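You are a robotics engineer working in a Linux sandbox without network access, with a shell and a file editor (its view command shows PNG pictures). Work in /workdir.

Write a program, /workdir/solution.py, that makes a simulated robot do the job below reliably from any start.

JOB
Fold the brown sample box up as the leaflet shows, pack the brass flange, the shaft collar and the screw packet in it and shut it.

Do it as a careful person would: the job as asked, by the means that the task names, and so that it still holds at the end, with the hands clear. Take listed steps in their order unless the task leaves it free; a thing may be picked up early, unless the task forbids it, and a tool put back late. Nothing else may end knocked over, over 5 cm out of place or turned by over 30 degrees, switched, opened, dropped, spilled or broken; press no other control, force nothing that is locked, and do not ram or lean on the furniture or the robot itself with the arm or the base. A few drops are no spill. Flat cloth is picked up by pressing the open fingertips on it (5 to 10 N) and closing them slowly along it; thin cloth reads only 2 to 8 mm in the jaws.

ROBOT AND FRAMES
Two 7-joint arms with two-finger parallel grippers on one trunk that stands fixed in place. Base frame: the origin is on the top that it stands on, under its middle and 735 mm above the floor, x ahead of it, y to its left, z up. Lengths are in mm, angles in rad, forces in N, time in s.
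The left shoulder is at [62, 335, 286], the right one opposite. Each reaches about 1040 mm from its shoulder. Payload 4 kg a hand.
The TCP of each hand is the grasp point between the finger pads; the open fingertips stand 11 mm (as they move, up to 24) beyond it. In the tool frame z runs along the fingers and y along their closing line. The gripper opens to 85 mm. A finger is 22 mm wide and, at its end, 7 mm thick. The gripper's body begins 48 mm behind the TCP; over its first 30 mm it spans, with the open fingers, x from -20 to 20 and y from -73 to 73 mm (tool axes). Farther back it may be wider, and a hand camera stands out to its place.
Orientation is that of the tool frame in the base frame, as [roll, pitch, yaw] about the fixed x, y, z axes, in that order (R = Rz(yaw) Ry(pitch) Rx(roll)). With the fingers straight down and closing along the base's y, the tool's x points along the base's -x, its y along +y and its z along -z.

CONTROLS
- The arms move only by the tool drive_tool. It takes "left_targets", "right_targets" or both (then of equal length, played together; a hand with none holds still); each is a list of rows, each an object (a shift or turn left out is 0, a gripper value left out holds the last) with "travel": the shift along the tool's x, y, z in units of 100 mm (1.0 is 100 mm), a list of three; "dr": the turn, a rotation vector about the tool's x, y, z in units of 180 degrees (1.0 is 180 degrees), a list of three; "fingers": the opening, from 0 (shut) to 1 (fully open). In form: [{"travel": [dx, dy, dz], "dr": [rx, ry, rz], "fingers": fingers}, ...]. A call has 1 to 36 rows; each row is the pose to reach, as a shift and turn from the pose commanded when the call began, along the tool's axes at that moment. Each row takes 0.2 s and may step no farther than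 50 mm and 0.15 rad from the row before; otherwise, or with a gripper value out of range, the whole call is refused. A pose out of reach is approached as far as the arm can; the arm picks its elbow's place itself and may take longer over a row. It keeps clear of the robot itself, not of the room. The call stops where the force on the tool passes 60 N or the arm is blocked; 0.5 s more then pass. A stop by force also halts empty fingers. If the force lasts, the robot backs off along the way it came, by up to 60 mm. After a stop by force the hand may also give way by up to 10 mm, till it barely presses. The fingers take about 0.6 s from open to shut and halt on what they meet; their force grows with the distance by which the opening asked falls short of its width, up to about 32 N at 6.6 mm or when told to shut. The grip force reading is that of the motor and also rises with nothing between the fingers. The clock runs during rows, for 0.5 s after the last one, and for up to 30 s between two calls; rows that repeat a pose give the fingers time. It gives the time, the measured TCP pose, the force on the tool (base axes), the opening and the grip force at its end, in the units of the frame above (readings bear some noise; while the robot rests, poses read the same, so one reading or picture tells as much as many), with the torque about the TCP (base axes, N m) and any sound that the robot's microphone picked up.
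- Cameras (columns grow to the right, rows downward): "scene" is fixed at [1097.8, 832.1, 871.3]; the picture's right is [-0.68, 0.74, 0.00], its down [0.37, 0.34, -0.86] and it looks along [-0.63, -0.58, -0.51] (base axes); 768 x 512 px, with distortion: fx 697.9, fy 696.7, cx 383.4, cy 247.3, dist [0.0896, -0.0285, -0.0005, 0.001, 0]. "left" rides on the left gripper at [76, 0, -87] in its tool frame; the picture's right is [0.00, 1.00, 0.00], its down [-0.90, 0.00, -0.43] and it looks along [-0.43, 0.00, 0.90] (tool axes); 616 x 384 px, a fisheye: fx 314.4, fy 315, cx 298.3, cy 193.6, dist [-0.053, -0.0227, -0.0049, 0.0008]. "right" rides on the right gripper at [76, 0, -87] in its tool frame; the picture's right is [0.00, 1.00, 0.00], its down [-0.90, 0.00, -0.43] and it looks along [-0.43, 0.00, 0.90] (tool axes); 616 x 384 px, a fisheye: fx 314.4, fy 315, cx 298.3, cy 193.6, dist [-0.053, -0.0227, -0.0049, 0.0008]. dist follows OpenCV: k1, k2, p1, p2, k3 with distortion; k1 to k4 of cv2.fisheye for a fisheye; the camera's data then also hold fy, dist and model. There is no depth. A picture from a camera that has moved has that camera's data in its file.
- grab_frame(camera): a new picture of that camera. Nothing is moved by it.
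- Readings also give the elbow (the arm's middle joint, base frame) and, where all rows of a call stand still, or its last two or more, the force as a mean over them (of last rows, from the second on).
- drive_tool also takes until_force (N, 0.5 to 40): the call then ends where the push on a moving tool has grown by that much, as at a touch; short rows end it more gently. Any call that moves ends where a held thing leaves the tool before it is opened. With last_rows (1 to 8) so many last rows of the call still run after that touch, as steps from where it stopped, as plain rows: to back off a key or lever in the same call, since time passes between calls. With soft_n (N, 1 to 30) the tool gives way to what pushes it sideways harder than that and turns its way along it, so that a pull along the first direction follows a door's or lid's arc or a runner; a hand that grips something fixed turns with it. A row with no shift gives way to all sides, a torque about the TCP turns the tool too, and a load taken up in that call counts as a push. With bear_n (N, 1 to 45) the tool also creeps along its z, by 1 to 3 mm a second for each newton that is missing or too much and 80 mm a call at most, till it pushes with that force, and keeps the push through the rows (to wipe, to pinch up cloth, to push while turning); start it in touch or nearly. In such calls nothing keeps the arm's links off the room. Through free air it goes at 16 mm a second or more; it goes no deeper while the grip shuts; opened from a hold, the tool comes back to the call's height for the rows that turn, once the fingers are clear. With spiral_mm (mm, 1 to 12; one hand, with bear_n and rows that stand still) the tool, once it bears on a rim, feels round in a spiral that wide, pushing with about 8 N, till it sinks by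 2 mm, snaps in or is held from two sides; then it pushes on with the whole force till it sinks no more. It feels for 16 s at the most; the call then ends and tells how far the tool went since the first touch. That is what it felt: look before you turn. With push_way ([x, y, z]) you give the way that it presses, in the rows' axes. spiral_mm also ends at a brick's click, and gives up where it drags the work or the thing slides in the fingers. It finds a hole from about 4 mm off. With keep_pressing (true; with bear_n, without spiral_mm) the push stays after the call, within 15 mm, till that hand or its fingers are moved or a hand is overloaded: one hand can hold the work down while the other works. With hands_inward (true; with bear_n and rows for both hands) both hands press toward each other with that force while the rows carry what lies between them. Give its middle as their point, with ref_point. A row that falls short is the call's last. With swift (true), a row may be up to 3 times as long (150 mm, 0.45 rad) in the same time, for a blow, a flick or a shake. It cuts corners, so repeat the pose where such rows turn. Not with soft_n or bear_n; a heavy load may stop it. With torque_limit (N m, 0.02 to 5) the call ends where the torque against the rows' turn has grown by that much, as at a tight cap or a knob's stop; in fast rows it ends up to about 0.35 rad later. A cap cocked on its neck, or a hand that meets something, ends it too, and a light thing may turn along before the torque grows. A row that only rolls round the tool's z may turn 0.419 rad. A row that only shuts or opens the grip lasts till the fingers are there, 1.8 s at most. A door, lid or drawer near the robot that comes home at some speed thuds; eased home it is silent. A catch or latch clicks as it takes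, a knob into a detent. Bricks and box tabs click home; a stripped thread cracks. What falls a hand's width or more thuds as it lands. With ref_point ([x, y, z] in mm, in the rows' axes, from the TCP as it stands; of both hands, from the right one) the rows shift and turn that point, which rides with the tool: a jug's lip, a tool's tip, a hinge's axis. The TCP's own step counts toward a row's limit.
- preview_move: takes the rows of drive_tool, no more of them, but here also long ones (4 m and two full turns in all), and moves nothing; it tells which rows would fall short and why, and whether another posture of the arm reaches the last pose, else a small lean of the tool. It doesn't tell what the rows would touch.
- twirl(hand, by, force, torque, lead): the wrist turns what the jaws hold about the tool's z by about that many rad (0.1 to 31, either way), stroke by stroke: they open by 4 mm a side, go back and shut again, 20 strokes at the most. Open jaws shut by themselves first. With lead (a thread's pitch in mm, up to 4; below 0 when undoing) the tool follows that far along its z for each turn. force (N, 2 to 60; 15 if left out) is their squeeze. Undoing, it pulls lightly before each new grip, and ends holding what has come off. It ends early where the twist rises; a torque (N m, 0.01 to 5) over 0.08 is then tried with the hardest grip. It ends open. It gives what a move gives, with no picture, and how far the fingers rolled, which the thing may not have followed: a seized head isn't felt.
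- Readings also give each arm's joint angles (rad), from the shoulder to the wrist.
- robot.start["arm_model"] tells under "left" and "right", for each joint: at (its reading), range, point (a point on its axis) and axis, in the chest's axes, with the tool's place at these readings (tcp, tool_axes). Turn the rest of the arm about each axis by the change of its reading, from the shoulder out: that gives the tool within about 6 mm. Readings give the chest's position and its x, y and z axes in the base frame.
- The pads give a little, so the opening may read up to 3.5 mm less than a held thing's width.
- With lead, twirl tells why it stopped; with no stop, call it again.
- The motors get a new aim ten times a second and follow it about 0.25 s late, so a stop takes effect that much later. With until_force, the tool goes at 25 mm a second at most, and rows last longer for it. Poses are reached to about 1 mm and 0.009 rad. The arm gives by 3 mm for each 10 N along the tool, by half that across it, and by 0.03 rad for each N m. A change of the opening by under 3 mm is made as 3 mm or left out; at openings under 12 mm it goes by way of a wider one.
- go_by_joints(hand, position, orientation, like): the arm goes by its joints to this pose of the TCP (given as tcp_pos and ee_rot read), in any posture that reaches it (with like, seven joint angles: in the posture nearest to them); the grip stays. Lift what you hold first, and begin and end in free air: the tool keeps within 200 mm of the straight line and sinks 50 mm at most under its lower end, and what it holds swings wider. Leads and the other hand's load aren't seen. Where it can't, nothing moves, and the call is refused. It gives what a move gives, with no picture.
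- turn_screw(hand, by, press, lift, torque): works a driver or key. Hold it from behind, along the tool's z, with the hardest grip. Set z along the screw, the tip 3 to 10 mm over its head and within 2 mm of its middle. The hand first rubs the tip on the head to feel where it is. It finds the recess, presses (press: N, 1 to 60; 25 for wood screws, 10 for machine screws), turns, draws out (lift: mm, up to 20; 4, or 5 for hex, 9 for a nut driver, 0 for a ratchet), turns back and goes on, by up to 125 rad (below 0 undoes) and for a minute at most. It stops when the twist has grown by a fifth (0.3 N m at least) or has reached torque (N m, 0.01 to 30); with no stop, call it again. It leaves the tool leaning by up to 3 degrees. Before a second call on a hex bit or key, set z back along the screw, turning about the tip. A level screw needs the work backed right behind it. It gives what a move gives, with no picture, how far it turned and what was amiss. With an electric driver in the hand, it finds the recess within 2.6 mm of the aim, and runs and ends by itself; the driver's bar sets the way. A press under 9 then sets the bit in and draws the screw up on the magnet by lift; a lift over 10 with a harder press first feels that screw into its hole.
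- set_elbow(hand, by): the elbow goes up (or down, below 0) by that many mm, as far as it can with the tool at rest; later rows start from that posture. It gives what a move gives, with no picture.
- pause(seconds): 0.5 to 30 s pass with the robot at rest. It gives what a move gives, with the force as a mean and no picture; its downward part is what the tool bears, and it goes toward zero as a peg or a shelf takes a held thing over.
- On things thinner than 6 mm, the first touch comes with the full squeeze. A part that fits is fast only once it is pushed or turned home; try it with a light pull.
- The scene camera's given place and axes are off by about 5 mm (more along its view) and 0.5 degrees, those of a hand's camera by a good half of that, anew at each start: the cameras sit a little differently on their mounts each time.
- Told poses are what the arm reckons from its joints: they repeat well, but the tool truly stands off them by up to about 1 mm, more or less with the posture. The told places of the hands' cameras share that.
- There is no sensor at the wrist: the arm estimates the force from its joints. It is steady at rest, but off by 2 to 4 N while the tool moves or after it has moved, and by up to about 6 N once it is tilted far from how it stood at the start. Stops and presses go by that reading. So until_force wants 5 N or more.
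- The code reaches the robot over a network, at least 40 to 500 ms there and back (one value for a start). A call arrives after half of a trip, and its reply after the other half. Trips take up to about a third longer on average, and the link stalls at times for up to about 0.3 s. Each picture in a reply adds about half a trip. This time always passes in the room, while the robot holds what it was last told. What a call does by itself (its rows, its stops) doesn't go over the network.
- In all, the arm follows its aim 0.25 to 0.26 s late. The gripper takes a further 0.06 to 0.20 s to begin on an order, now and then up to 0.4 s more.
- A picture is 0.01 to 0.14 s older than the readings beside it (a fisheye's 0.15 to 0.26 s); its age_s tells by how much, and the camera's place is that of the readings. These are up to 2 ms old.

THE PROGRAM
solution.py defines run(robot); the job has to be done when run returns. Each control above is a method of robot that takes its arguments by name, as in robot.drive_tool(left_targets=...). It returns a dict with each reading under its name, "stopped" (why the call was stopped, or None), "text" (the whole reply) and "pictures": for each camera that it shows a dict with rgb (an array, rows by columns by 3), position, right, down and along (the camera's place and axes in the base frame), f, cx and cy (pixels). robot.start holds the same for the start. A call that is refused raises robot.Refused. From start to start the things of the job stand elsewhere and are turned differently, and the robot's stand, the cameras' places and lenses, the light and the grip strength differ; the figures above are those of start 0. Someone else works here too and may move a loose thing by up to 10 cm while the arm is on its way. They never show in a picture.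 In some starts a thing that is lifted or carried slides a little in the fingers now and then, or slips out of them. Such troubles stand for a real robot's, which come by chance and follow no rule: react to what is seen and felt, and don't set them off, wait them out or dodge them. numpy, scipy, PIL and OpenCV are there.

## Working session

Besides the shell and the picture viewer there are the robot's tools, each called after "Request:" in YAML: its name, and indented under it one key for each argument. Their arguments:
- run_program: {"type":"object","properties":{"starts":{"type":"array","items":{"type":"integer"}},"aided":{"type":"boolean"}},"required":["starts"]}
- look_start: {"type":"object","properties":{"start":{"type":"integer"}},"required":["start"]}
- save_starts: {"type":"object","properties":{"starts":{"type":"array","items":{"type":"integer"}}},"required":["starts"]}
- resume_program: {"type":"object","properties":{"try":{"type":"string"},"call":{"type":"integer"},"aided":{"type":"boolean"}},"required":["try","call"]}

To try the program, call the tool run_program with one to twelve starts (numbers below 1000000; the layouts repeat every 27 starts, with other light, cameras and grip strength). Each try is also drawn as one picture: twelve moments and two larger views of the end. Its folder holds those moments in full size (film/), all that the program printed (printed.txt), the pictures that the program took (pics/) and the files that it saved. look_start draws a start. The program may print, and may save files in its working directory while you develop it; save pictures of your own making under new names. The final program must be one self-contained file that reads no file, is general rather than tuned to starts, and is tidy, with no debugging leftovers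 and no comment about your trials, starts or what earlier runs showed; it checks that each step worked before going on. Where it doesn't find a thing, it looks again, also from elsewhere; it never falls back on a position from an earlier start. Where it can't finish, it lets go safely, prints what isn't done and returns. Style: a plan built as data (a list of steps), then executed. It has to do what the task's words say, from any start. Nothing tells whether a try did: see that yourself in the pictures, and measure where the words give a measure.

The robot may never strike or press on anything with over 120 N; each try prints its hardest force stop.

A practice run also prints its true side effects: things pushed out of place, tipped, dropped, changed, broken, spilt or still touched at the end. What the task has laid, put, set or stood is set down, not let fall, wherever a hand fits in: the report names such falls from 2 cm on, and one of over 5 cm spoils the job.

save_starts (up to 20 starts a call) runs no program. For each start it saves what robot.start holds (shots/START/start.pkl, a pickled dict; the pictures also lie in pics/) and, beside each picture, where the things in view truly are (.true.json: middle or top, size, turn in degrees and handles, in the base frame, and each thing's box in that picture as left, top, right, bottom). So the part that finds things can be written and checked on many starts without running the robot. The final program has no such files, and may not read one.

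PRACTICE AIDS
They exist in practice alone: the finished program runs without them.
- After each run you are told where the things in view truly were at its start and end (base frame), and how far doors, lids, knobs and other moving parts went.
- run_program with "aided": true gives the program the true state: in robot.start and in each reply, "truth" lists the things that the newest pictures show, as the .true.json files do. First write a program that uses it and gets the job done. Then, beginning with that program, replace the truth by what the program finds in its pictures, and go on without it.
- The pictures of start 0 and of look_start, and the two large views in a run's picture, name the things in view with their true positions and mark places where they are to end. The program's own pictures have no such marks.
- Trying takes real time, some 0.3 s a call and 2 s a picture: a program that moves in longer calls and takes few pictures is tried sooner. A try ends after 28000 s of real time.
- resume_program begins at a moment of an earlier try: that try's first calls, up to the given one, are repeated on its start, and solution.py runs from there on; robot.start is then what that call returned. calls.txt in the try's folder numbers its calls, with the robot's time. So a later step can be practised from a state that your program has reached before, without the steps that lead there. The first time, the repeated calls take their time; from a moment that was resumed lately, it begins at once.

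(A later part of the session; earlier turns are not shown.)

View /workdir/my/chk0.png

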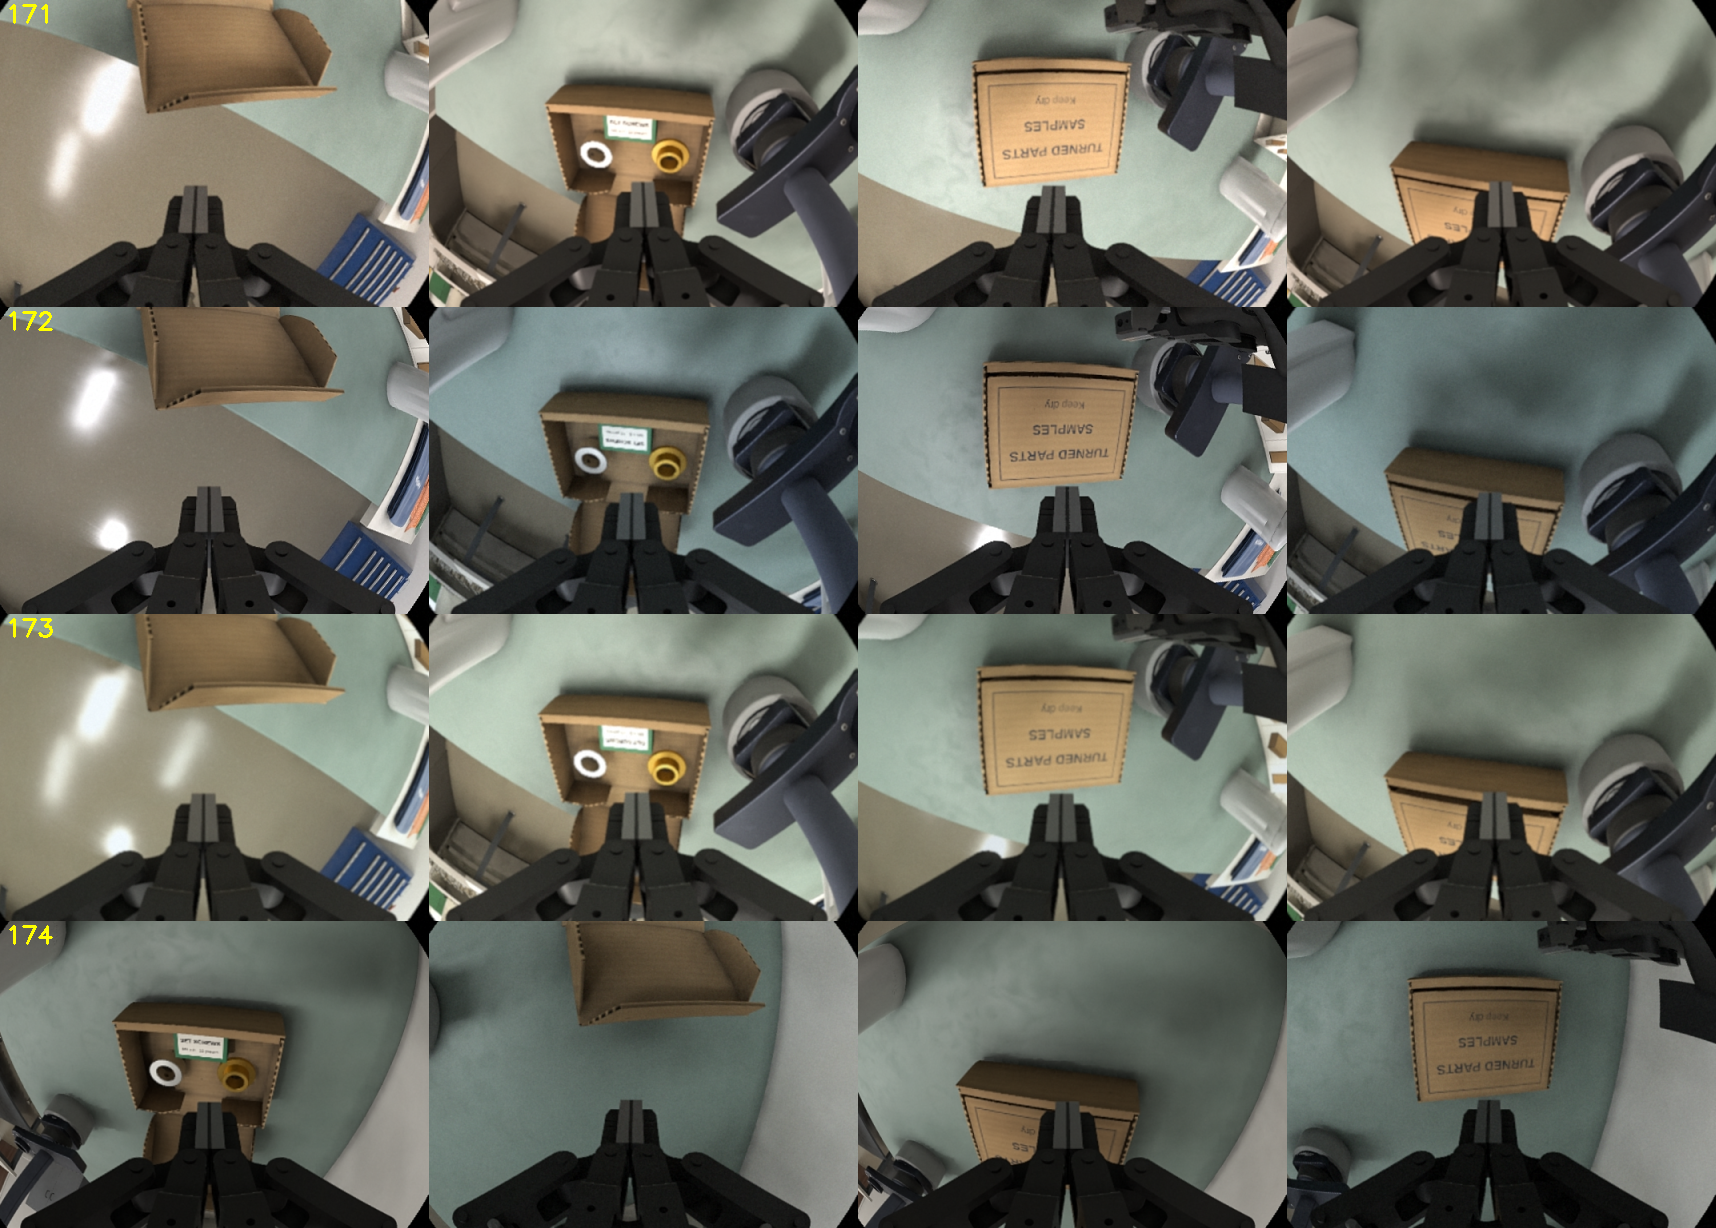

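View /workdir/my/chk1.png

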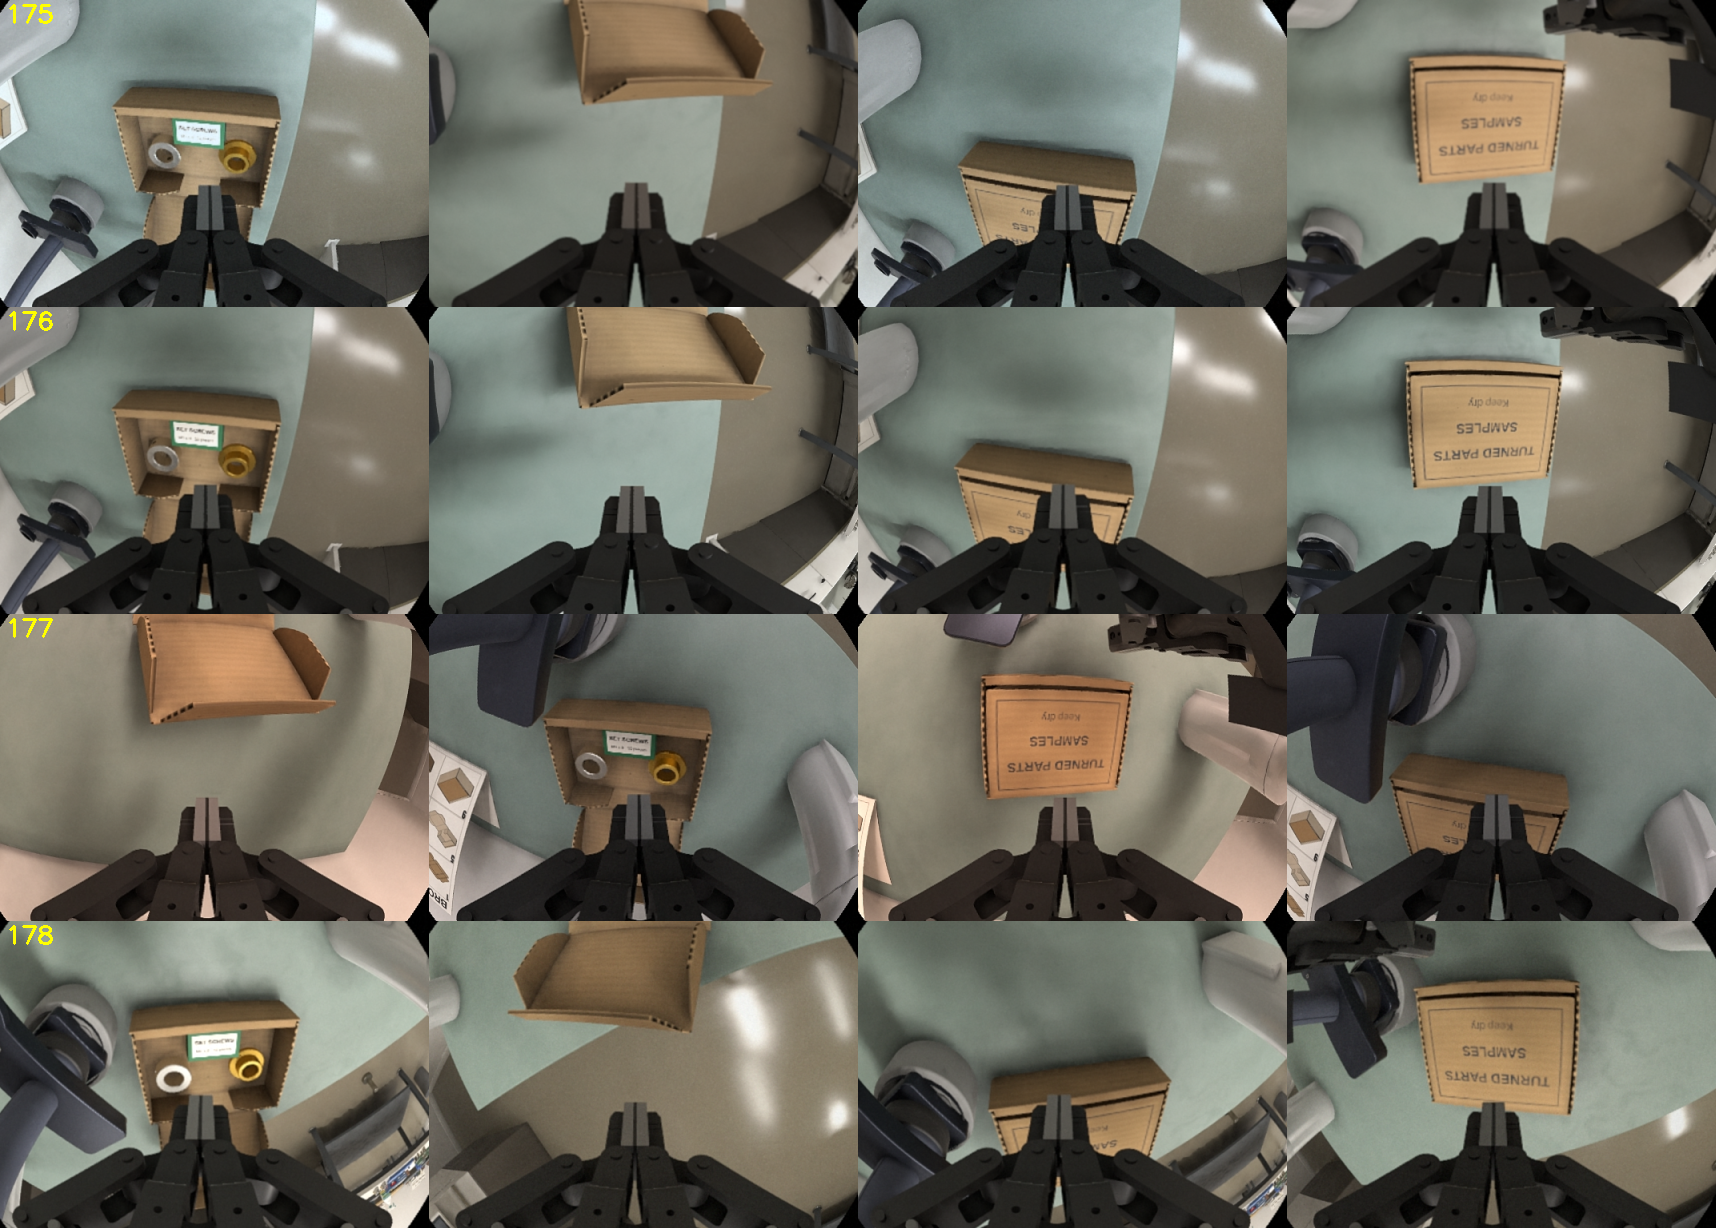

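View /workdir/my/chk2.png

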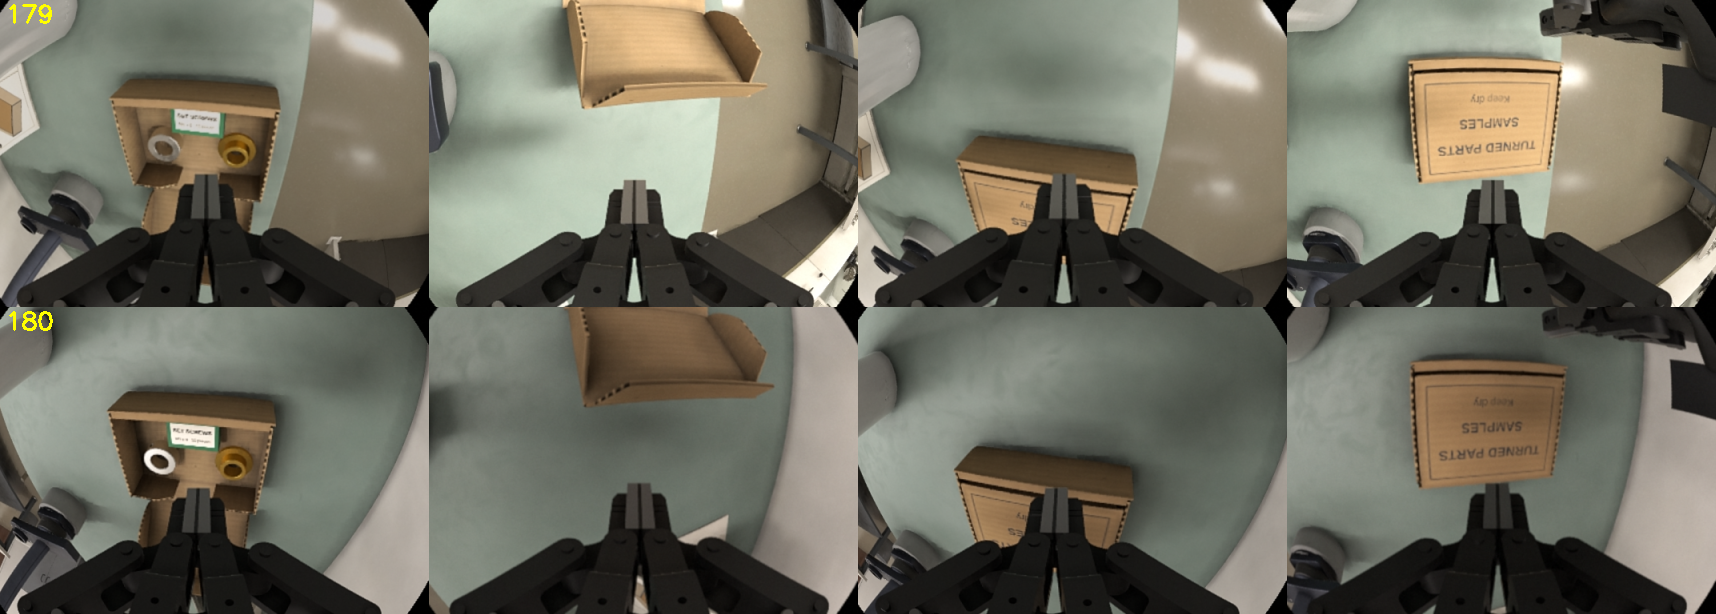

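```bash
cd /workdir; cat src/h_job.py
```

```text
# --------------------------------------------------------------------------------- the items

# In an item's frame the fingers close along y and the wrist leans toward x.
# widths: across y, and across x if that differs; low: how far down the fingertips may go;
# slot: its place in the box frame
Item = namedtuple("Item", "widths radius low slot most_lean")
ITEMS = {
    "brass flange": Item((28,), 22, 9, (-41, 17, 0), 30),
    "shaft collar": Item((40,), 20, 6, (42, 17, 180), 30),
    "screw packet": Item((55, 36), 30, 6, (0, -24, 90), 20),
}
Grasp = namedtuple("Grasp", "hand pose width lean")
LIFT, OVER_WALL, HOVER = 15, 52, 80


def grasps(item, most_lean, sides):
    """Ways to take an item, in its frame and with the fingers open; the most upright come first."""
    for lean, (side, width), hand, camera in product(range(0, most_lean + 1, 10), enumerate(item.widths[:sides]),
                                                     HANDS, (0, 180)):
        corner = (7 * cos(camera) * min(1, lean / 20), 0)
        pose = tip(0, 0, item.low + 4 * sin(lean), aim(camera, 0, lean), corner, width)
        yield Grasp(hand, carried(pose, (0, 0, 90 * side))._replace(gap=width + 26), width, lean)


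def item_balls(name, place, z=9):
    rim_points = heading(np.arange(0, 360, 45.0)) * (ITEMS[name].radius - 9)
    return np.c_[placed(rim_points + UP * z, place), np.full(8, 9.0)]


def load_of(name, grasp):
    """Balls over the item in the hand, in the tool frame."""
    balls = item_balls(name, (0, 0, 0))
    return np.c_[(balls[:, :3] - grasp.pose.p) @ grasp.pose.R, balls[:, 3]]


def within(inner, outer):
    """A place that is given in the frame of another place, in the base frame."""
    return np.r_[placed([(*inner[:2], 0)], outer)[0, :2], inner[2] + outer[2]]


# ----------------------------------------------------------------------------------- the job

# from where to look at a spot: how far round, back and up; the best come first
VIEWPOINTS = sorted(product(range(-180, 180, 20), (30, 80, 140), (165, 210, OVERHEAD)),
                    key=lambda point: abs(point[0]) + point[1] / 2 + point[2] / 2)


class Job:
    """What is known of the box and the items, and the steps that work on them."""

    def __init__(self, robot):
        self.room = Room()
        self.arms = Arms(robot, self.room)
        self.mounts = {camera: np.zeros(6) for camera in HANDS}
        self.tints, self.overviews, self.planner = {}, [], None
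        self.place, self.angles = None, {}
        self.bending = {}, {}  # angles before and after a fold whose outcome has not been seen yet
        self.items, self.packed = {}, {}  # places in the base frame; places in the box frame
        self.in_hand = None  # the item being moved, until it is seen where it should be

    # looking

    def view(self, camera):
        in_the_way = np.vstack([ROBOT] + [self.arms.balls(hand) for hand in HANDS])
        return View(camera, self.arms.picture(camera), self.mounts, self.tints, in_the_way)

    def note_things(self, but=None):
        """Tell the arms what to keep clear of."""
        points = placed(box_points(self.angles, 12), self.place)
        self.items.update({name: within(slot, self.place) for name, slot in self.packed.items()})
        balls = [item_balls(name, place) for name, place in self.items.items() if name != but]
        self.arms.things = np.vstack([np.c_[points, np.full(len(points), 2.0)], *balls])

    def look_at(self, hand, spot, bearing):
        """A view of a spot on the table, from as near to that bearing as the hand can go."""
        options = [carried(Pose(np.array([back, 0, z]), aim(0), 85.0), (*spot[:2], bearing + turned))
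                   for turned, back, z in VIEWPOINTS]
        pose = next((pose for pose in options if self.arms.leeway(hand, [pose])[:ARM].min() > 12), None)
        if pose:
            self.arms.travel(hand, pose)
        return self.view(hand)

    def look_round(self, attempt, place=None):
        middle = within((0, 30, 0), self.place if place is None else place)
        return [self.look_at(hand, middle, SIDE[hand] * (80, 20, 130)[attempt % 3]) for hand in HANDS]

    def sightings(self, views):
        """Fits of the box: in these views, then in others, searching ever more widely."""
        place = self.place
        for attempt in range(5):
            fit = fit_fold(views, place, self.angles, *self.bending)
            yield fit
            views = self.overview(0) if attempt == 3 else self.look_round(attempt, place if attempt > 1 else None)
            place = search_box(views, fit.angles, self.place, *((280, 92) if attempt else (120, 40)))
        yield fit_fold(views, place, self.angles, *self.bending)

    def locate(self, views):
        """Find the box anew; gives how far off it was."""
        fit = next(filter(sound, self.sightings(views)), None)
        if not fit:
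            raise Trouble("the box is not to be seen")
        moved, self.place, self.angles = apart(fit.place, self.place), fit.place, fit.angles
        self.bending = {}, {}
        self.note_things()
        return moved

    def box_is_gone(self, *hands):
        """A quick check, with the hands where they are, that the box's outline is where it was."""
        edges = [find_edges(self.view(hand), self.place, self.angles, 4) for hand in hands]
        return sum(len(e.missed) - 0.3 * len(e.panel) for e in edges) > 10

    def find(self, name, views=()):
        """Find an item near where it was, else by looking there from other sides, else anywhere."""
        for attempt in range(4):
            if name in self.items:
                cells = grid(*[np.arange(c - 150, c + 150, 2) for c in self.items[name][:2]])
                if attempt or not views:
                    hand = "left" if self.items[name][1] > 0 else "right"
                    views = [self.look_at(hand, self.items[name], SIDE[hand] * (0, 60, -60, 120)[attempt])]
            if attempt == 3 or name not in self.items:
                views, cells = views if attempt == 0 and views else self.overview(attempt), table_cells(2)
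            found = find_item(name, views, cells)
            if found is not None:
                self.items[name] = found
                self.note_things()
                return found
        raise Trouble(f"the {name} is not to be seen")

    def overview(self, attempt):
        """Views from high up: first over the middle, then from beside and ahead of each arm."""
        views = []
        for bearing, roll in (-30, 30), (95, 0), (35, 35):
            for hand, side in SIDE.items():
                self.arms.travel(hand, upright(hand, side * bearing, OVERHEAD, side * (roll - 25 * attempt)))
                views.append(self.view(hand))
        return views

    # getting ready

    def unfold_arms(self):
        for hand in sorted(HANDS, key=lambda hand: SIDE[hand] * self.arms.told[hand].p[1]):
            self.arms.unfold(hand)

    def survey(self):
        """Find the flat blank, map the table round it and find the items."""
        for attempt in range(3):
            self.overviews = self.overview(attempt)
            views = self.overviews[:2]
            place = fit_box(views, search_box(views, {}, (180, 0, 0), 300, 180), {}).place
            edges = [find_edges(view, place, {}, 10) for view in views]
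            if sum(len(e.panel) - 2 * len(e.missed) for e in edges) > 60:
                self.place = place
                self.room.learn(self.overviews, self.place)
                for name in ITEMS:
                    self.find(name, self.overviews)
                return
        raise Trouble("the blank is not to be seen")

    def calibrate(self):
        """Learn from the flat blank how the hands' cameras sit on their mounts."""
        views = self.look_round(1) + self.look_round(0)
        self.place = fit_box(views[-2:], search_box(views[-2:], {}, self.place, 120, 40), {}).place
        views += [view for view in self.overviews if apart(fit_box([view], self.place, {}).place, self.place) < 12]
        fit = fit_box(views, self.place, {}, (10, 5, 3, 3), HANDS)
        if not sound(fit):
            for mount in self.mounts.values():
                mount[:] = 0
            raise Trouble("the views of the blank disagree")
        self.place = fit.place
        self.note_things()

    def lay_out(self):
        self.planner = Planner(self.room, FOLDS, self.place)

    # moving the box

    def bring(self, k):
        """Slide the box to where fold k can be made; gives the best way and the working hand."""
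        for attempt in range(10):
            self.clear_table(k)
            margins = self.planner.fold_margins(k, self.place[None])[..., 0]
            planned = self.planner.slides(k, self.place)
            slides, flat = planned or [self.planner.nudge(k, self.place)], not self.planner.before[k]
            will_do = margins.max() > (8 if flat else 3) - attempt and (attempt or flat or not planned)
            if will_do or apart(slides[-1].places[-1], self.place) < 3:
                i, j = np.unravel_index(np.argmax(margins.clip(None, 14)), margins.shape)
                return self.planner.folds[k].ways[i], HANDS[j]
            if flat:
                self.shift_blank(slides[0].places[-1])
            else:
                for slide in slides:
                    self.slide(slide)
        raise Trouble("the box cannot be brought within reach")

    def slide(self, slide):
        """Pinch a side wall and slide the box along these places."""
        arms, hand, grip = self.arms, slide.hand, slide.grip
        above = raised(grip, HOVER)._replace(gap=36.0)
        arms.travel(hand, carried(above, self.place))
        if self.locate([self.view(hand)]) > 8:
            raise Trouble("the box has been moved")
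        path = [carried(grip, place) for place in slide.places]
        arms.make_room(hand, path, 130)
        arms.arrive(hand, carried(above, self.place))
        arms.move(hand, [carried(raised(above, z - HOVER), self.place) for z in (30, 15, 0)])
        if arms.grip(hand, 0) > 9:
            raise Trouble("the fingers caught more than the side wall")
        arms.move(hand, path + path[-1:], step=30)
        self.place = slide.places[-1]
        arms.grip(hand, 26)
        arms.move(hand, [raised(arms.told[hand], HOVER)])
        self.note_things()
        self.locate(self.look_round(0))

    def shift_blank(self, goal):
        """Take the flat blank a stretch toward goal and see where it has got to."""
        way, angle = goal[:2] - self.place[:2], wrap(goal[2] - self.place[2])
        change = self.drag(way) if norm(way) > 2.5 * abs(angle) else self.shove(np.clip(angle, -15, 15))
        views = self.look_round(0)
        self.place = search_box(views, {}, self.place + change, 80, 32)
        self.locate(views)

    def shove(self, angle):
        """Turn the blank by pushing a side edge with a fingertip, far from the blank's middle."""
        options, edges = [], ((119.5, -88), (121, -40), (109, 165), (109, 190))
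        for (x, y), hand, camera in product(edges, HANDS, range(0, 360, 90)):
            lever, rest = y - BLANK_MIDDLE[1], x + (7 if camera % 180 else 11)
            depth, side = np.radians(abs(angle)) * (120**2 + lever**2) / abs(lever), np.sign(angle * lever)
            poses = landing(lambda z: tip(side * (rest + 8), y, z, aim(camera))).poses
            poses += [tip(side * (rest - depth + back), y, z, aim(camera))
                      for back, z in ((0, -0.7), (4, 0), (4, 100))]
            path = [carried(pose, self.place) for pose in poses]
            balls = np.vstack([hand_balls(pose) for pose in path])
            margin = min(self.room.margin(hand, poses, self.place[None])[0],
                         self.room.read(self.room.table, tip_of(path[0])) - 10,
                         *(ball_gap(balls, item_balls(name, place)) for name, place in self.items.items()))
            options.append((depth + shortfall(margin), margin, hand, path))
        _, margin, hand, path = min(options, key=lambda option: option[0])
        if margin < 0:
            raise Trouble("no hand can turn the blank")
        self.arms.make_room(hand, path, 30)
        self.arms.arrive(hand, path[0])
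        self.arms.move(hand, path[1:-3])
        self.arms.move(hand, path[-3:-1], step=6)
        self.arms.move(hand, path[-1:])
        return UP * angle

    def drag(self, way):
        """Draw the blank along with a fingertip on it, which slips about as far."""
        stroke = np.r_[way * min(1.7, 110 / norm(way)), 0]
        spots = placed(grid(np.arange(-50, 51, 10), np.arange(-110, 211, 20), [0]).reshape(-1, 3), self.place)
        lever = spots - placed([BLANK_MIDDLE], self.place)
        cost = (np.abs(np.cross(lever, stroke)[:, 2]) - 0.15 * lever @ stroke) / norm(stroke)
        starts = np.repeat(spots - stroke / 5, 12, 0) + np.outer(np.tile(np.arange(0, 360, 30), len(spots)), UP)
        options = []
        for hand, lean, camera in product(HANDS, (0, 20), (0, 180)):
            pose = tip(0, 0, CARD + 5 + 11 * sin(lean), aim(camera, 0, lean))
            margin = np.min([self.room.margin(hand, [pose, raised(pose, HOVER)], starts + stroke * part)
                             for part in (0, 0.5, 1)], 0)
            margin[self.room.read(self.room.table, at_height(starts + stroke, 0)) < 10] = -99
            total = np.repeat(cost, 12) + lean / 4 + shortfall(margin + 4)
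            options.append((total.min(), hand, carried(pose, starts[np.argmin(total)])))
        _, hand, pose = min(options, key=lambda option: option[0])
        self.arms.make_room(hand, [pose, pose._replace(p=pose.p + stroke)], 30)
        self.arms.arrive(hand, raised(pose, HOVER))
        self.arms.move(hand, [raised(pose, 15), pose])
        self.arms.press(hand, 10)
        down = self.arms.told[hand]
        self.arms.move(hand, [down._replace(p=down.p + stroke)], step=12, bear_n=10,
                       push_way=(down.R.T @ -UP).tolist())
        self.arms.move(hand, [raised(self.arms.told[hand], HOVER)])
        return 0.6 * stroke

    # moving the items

    def pick_margins(self, name, grasp, places):
        self.note_things(but=name)
        margins, things = self.reach_of(grasp, places), self.arms.things[self.arms.things[:, 2] > 6]
        for i in np.flatnonzero(margins > 0):
            margins[i] = min(margins[i], ball_gap(hand_balls(carried(grasp.pose, places[i])), things) + 8)
        return margins

    def picks(self, name, most_lean, sides, askew=0):
        """Grasps that reach the item where it lies, each with the item's yaw that suits it best.

        A round item has any yaw; an oblong one turns straight in fingers that close on it a little askew.
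        """
        item, (x, y, yaw) = ITEMS[name], self.items[name]
        places = np.array([(x, y, yaw + a) for a in range(0, 360, 15)
                           if len(item.widths) == 1 or abs(wrap(2 * a)) <= 2 * askew])
        for grasp in grasps(item, most_lean, sides):
            margins = self.pick_margins(name, grasp, places)
            if margins.max() > 5:
                yield grasp, places[np.argmax(margins)]

    def take(self, name, grasp, source):
        """Look at the item from just above, grip it, check its width and lift it a little."""
        arms, hand, before = self.arms, grasp.hand, self.items[name]
        arms.travel(hand, carried(raised(grasp.pose, HOVER), source))
        found = self.find(name, [self.view(hand)])
        source = np.r_[found[:2], source[2] + wrap(2 * (found[2] - before[2])) / 2]
        if norm((found - before)[:2]) > 25 or self.pick_margins(name, grasp, source[None]) < 2:
            raise Trouble(f"the {name} has been moved")
        arms.arrive(hand, carried(raised(grasp.pose, HOVER), source))
        self.in_hand = name
        arms.move(hand, [carried(raised(grasp.pose, z), source) for z in (30, 12, 4, 0)])
        if not -6 < arms.grip(hand, 0) - grasp.width < 4:
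            raise Trouble(f"the {name} is not rightly in the fingers")
        arms.load[hand] = load_of(name, grasp)
        arms.move(hand, [raised(arms.told[hand], LIFT)])

    def approach_tray(self, hand, high):
        """Take the load, just over the table, to under the last free one of these poses outside the tray.

        Gives that pose's number, and how far a touch on the table shows the load to have slid in the fingers.
        """
        arms = self.arms
        low = [raised(pose, LIFT - OVER_WALL) for pose in high]
        outside = takewhile(lambda pose: not self.in_tray(tip_of(pose), 20), low)
        last = max((i for i, pose in enumerate(outside) if (arms.leeway(hand, [pose]) > (0, 5, 0, 12, 0)).all()),
                   default=0)
        route = arms.route(hand, low[0], [low[last]])
        if not route or max(pose.p[2] for pose in route) > high[0].p[2]:
            last, route = 0, []
        arms.move(hand, route)
        arms.lower(hand, LIFT)
        sag = np.clip(arms.measured(hand).p[2] - (low[last].p[2] - LIFT), 0, 12)
        arms.move(hand, [raised(low[last], sag)])
        arms.told[hand] = arms.measured(hand)._replace(gap=0.0)
        return last, sag

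    def lift_in(self, hand, down):
        """Lift the load only as much as the wall asks, and only while the box is seen to be there."""
        arms, ends = self.arms, (raised(self.arms.told[hand], OVER_WALL - LIFT), raised(down, OVER_WALL - CARD))
        arms.make_room(hand, glide(hand, *ends), 30)
        high = [ends[0], *arms.way_to(hand, *ends, things=0)]
        last, sag = self.approach_tray(hand, high)
        high = [raised(pose, sag) for pose in high]
        for ahead, back in (([high[last], *high[last:]], high[last::-1]),
                            ([raised(down, 20), raised(down, LIFT)], high[::-1])):
            if self.box_is_gone(*HANDS):
                arms.move(hand, back[:1] + back)
                raise Trouble("the box has been moved")
            arms.move(hand, ahead)

    def transfer(self, name, grasp, source, target, floor=0.0):
        """Move an item to a place on the table, or on the box's floor."""
        arms, hand = self.arms, grasp.hand
        down = carried(raised(grasp.pose, floor), target)._replace(gap=0.0)
        self.take(name, grasp, source)
        try:
            if floor:
                self.lift_in(hand, down)
            else:
                arms.arrive(hand, raised(down, LIFT))
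        finally:
            self.items[name] = np.r_[tip_of(arms.told[hand])[:2], target[2]]
        if arms.measured(hand).gap < grasp.width - 8:
            raise Trouble(f"the {name} has slipped out")
        arms.set_down(hand, LIFT + 0.5)
        arms.move(hand, [raised(arms.told[hand], HOVER)])
        arms.grip(hand, grasp.pose.gap)
        self.find(name, [self.view(hand)])
        self.in_hand = None

    def in_box(self, name):
        """An item's place in the box frame."""
        x, y, yaw = self.items[name]
        return np.r_[in_box_frame(np.array([x, y, 0]), self.place)[:2], yaw - self.place[2]]

    def in_tray(self, spot, beyond=0):
        return (np.abs(in_box_frame(at_height(spot, 0), self.place)[:2]) - beyond < (65, 50)).all()

    def reach_of(self, grasp, places):
        return self.room.margin(grasp.hand, [grasp.pose, raised(grasp.pose, HOVER)], places)

    def effort(self, grasp, places):
        """Leaning, reaching across or back and having little leeway all count against a grasp."""
        return (3 * grasp.lean + 2 * np.maximum(0, -SIDE[grasp.hand] * places[:, 1])
                + 2 * np.maximum(0, 120 - places[:, 0]) + shortfall(self.reach_of(grasp, places) - 2))

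    def carrying_leeway(self, way, name, grasp, source, target):
        ends = [carried(raised(grasp.pose, LIFT), end) for end in (source, target)]
        return self.arms.leeway(grasp.hand, way(grasp.hand, *ends), load_of(name, grasp))

    def park(self, name, swept, tray):
        """Move an item to a spot that the box will not cover and from which it can go into the tray."""
        item, slot = ITEMS[name], within(ITEMS[name].slot, tray)
        free = (swept > item.radius + 28) & (self.room.table > 45) & (self.room.field[..., 2] > 55)
        for other in set(self.items) - {name}:
            free &= norm(self.room.cells[..., :2] - self.items[other][:2]) > 90
        cells = self.room.cells[::4, ::4][free[::4, ::4]]
        spots = (cells[:, None] + np.outer(np.arange(0, 360, 30), UP)).reshape(-1, 3)
        packing = list(grasps(item, item.most_lean, 1))
        efforts = np.array([self.effort(grasp, spots) + self.effort(grasp, slot[None]) for grasp in packing])
        later = (efforts.min(0) + norm(spots[:, :2] - tray[:2]) / 3
                 + shortfall((self.room.read(swept, spots) - item.radius) / 3))
        picks = (list(self.picks(name, lean, 2, askew)) for lean, askew in ((50, 0), (60, 15), (60, 30)))
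        options = []
        for grasp, source in next(filter(None, picks), []):
            cost = (self.effort(grasp, source[None]) + norm(spots[:, :2] - source[:2]) / 2
                    + self.effort(grasp, spots) + later)
            options += [(cost[i], grasp, source, i) for i in np.argsort(cost)[:180:3]]
        if not options:
            raise Trouble(f"the {name} is out of reach")

        def with_detours(option):
            cost, grasp, source, i = option
            barred = (self.carrying_leeway(way, name, grasp, source, spots[i])[:ARM].min() < 5
                      for way in (glide, over_the_top))
            onward = self.carrying_leeway(glide, name, packing[np.argmin(efforts[:, i])], spots[i], slot)
            return cost + 400 * sum(takewhile(bool, barred)) + 400 * (onward[:THINGS].min() < 0)

        _, grasp, source, i = min(sorted(options, key=lambda option: option[0])[:300], key=with_detours)
        self.transfer(name, grasp, source, spots[i])
        if norm((self.items[name] - spots[i])[:2]) > 12:
            raise Trouble(f"the {name} did not arrive")

    def clear_table(self, k):
        """Park the items that lie in the way of the tray's folds from k on."""
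        swept, tray = self.planner.swept(range(k, TRAY_FOLDS), self.place)
        for name in sorted(set(ITEMS) - set(self.packed), key=lambda name: -self.items[name][0]):
            if self.room.read(swept, at_height(self.items[name], 0)) < ITEMS[name].radius + 17:
                self.park(name, swept, tray)

    # the steps

    def fold(self, k):
        """Make fold k, unless it is seen to be made already."""
        fold = self.planner.folds[k]

        def lacking():
            return [name for name, least in fold.least.items() if self.angles.get(name, 0) < least]

        if lacking():
            self.arms.clicks = 0
        if lacking() or self.arms.clicks < fold.tabs:
            way, worker = self.bring(k)
            hands = {"hold": OTHER[worker], "work": worker}
            self.hover(hands, way)
            if self.locate([self.view(hand) for hand in HANDS]) > 8:
                raise Trouble("the box has been moved")
            self.hover(hands, way)
            self.perform(hands, way[:1])
            if self.box_is_gone(worker):
                raise Trouble("the box has been moved")
            self.bending = self.planner.before[k], fold.angles
            self.perform(hands, way[1:])
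            if self.arms.clicks < fold.tabs:
                raise Trouble("the tabs have not clicked home")
            self.locate([self.view(hand) for hand in HANDS])
        if lacking():
            name = lacking()[0]
            raise Trouble(f"the {name} stands at {self.angles[name]:.0f} degrees only")

    def perform(self, hands, strokes):
        arms = self.arms
        for stroke in strokes:
            if not (stroke.seeks_slots and arms.clicks >= 2):
                arms.move(hands[stroke.role], [carried(pose, self.place) for pose in stroke.poses], stroke.step)
            if stroke.press:
                arms.press(hands[stroke.role], stroke.press)
            if stroke.dwell:
                arms.wait(stroke.dwell)

    def hover(self, hands, way):
        """Take both hands to where their first strokes begin."""
        goals = {hand: carried(poses_of(way, role)[0], self.place) for role, hand in hands.items()}
        for hand, goal in [*goals.items()] * 2:
            now = self.arms.told[hand]
            if norm(now.p - goal.p) > 8 or norm(now.R[:, 0] - goal.R[:, 0]) > 0.1:
                self.arms.travel(hand, goal)
        if any(norm(self.arms.told[hand].p - goal.p) > 8 for hand, goal in goals.items()):
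            raise Trouble("the hands are in each other's way")

    def pack(self, name):
        """Take an item to its slot in the tray and see that it lies there."""
        def off_slot():
            return norm((self.in_box(name) - ITEMS[name].slot)[:2])

        if off_slot() > 12 and self.put_in(name):
            self.locate([self.view(hand) for hand in HANDS])
            if off_slot() > 12:
                raise Trouble(f"the {name} is not where it belongs")
        self.packed[name] = self.in_box(name)

    def put_in(self, name):
        """Move an item into its slot, by way of a handier spot where it lies awkwardly.

        Gives False for an item that lies elsewhere in the tray and cannot be taken hold of there.
        """
        item = ITEMS[name]
        if max(self.reach_of(grasp, within(item.slot, self.place)[None]) for grasp in grasps(item, 20, 1)) < 5:
            self.bring(TRAY_FOLDS - 1)
        target = within(item.slot, self.place)
        for least in (0, -999):
            options = [(self.effort(grasp, np.array([source, target])).sum(), grasp, source)
                       for grasp, source in self.picks(name, item.most_lean, 1)
                       if self.reach_of(grasp, target[None]) > 3
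                       and self.carrying_leeway(glide, name, grasp, source, target)[:THINGS].min() > least]
            if options:
                self.transfer(name, *min(options, key=lambda option: option[0])[1:], target, CARD)
                return True
            if self.in_tray(self.items[name]):
                return False
            self.park(name, *self.planner.swept(range(TRAY_FOLDS, TRAY_FOLDS), self.place))
        raise Trouble(f"no hand can take the {name} to its place")

    def stand_back(self):
        for hand in HANDS:
            self.arms.travel(hand, AT_EASE[hand])

    def let_go(self):
        """Set down or release whatever is held, and lift both hands clear; the pressing one last."""
        arms = self.arms
        for hand in sorted(HANDS, key=lambda hand: arms.reply[hand + "_wrist_force"][2]):
            pose = arms.told[hand] = arms.measured(hand)
            if len(arms.load[hand]) and pose.gap > 20:
                arms.told[hand] = pose._replace(gap=0.0)
                arms.set_down(hand, tip_of(pose)[2] - 4)
            elif pose.gap > 2 and tip_of(pose)[2] < FREE_AIR:
                arms.grip(hand, min(85, pose.gap + 12))
            arms.load[hand] = np.zeros((0, 4))
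            arms.move(hand, [raised(arms.told[hand], max(0, 120 - tip_of(pose)[2]))], step=20)

    def recover(self):
        """Let go, and see where the box and the item last handled are now."""
        self.let_go()
        if self.planner:
            self.locate(self.look_round(0))
        if self.in_hand:
            self.find(self.in_hand)
            self.in_hand = None


TRIES = 8
PLAN = [
    ("unfold the arms", Job.unfold_arms),
    ("find the blank and the items", Job.survey),
    ("check the cameras", Job.calibrate),
    ("choose where to fold", Job.lay_out),
    *[(f"fold the {FOLDS[k].name}", Job.fold, k) for k in range(TRAY_FOLDS)],
    *[(f"pack the {name}", Job.pack, name) for name in ITEMS],
    *[(f"fold the {FOLDS[k].name}", Job.fold, k) for k in range(TRAY_FOLDS, len(FOLDS))],
    ("take the hands away", Job.stand_back),
]
```

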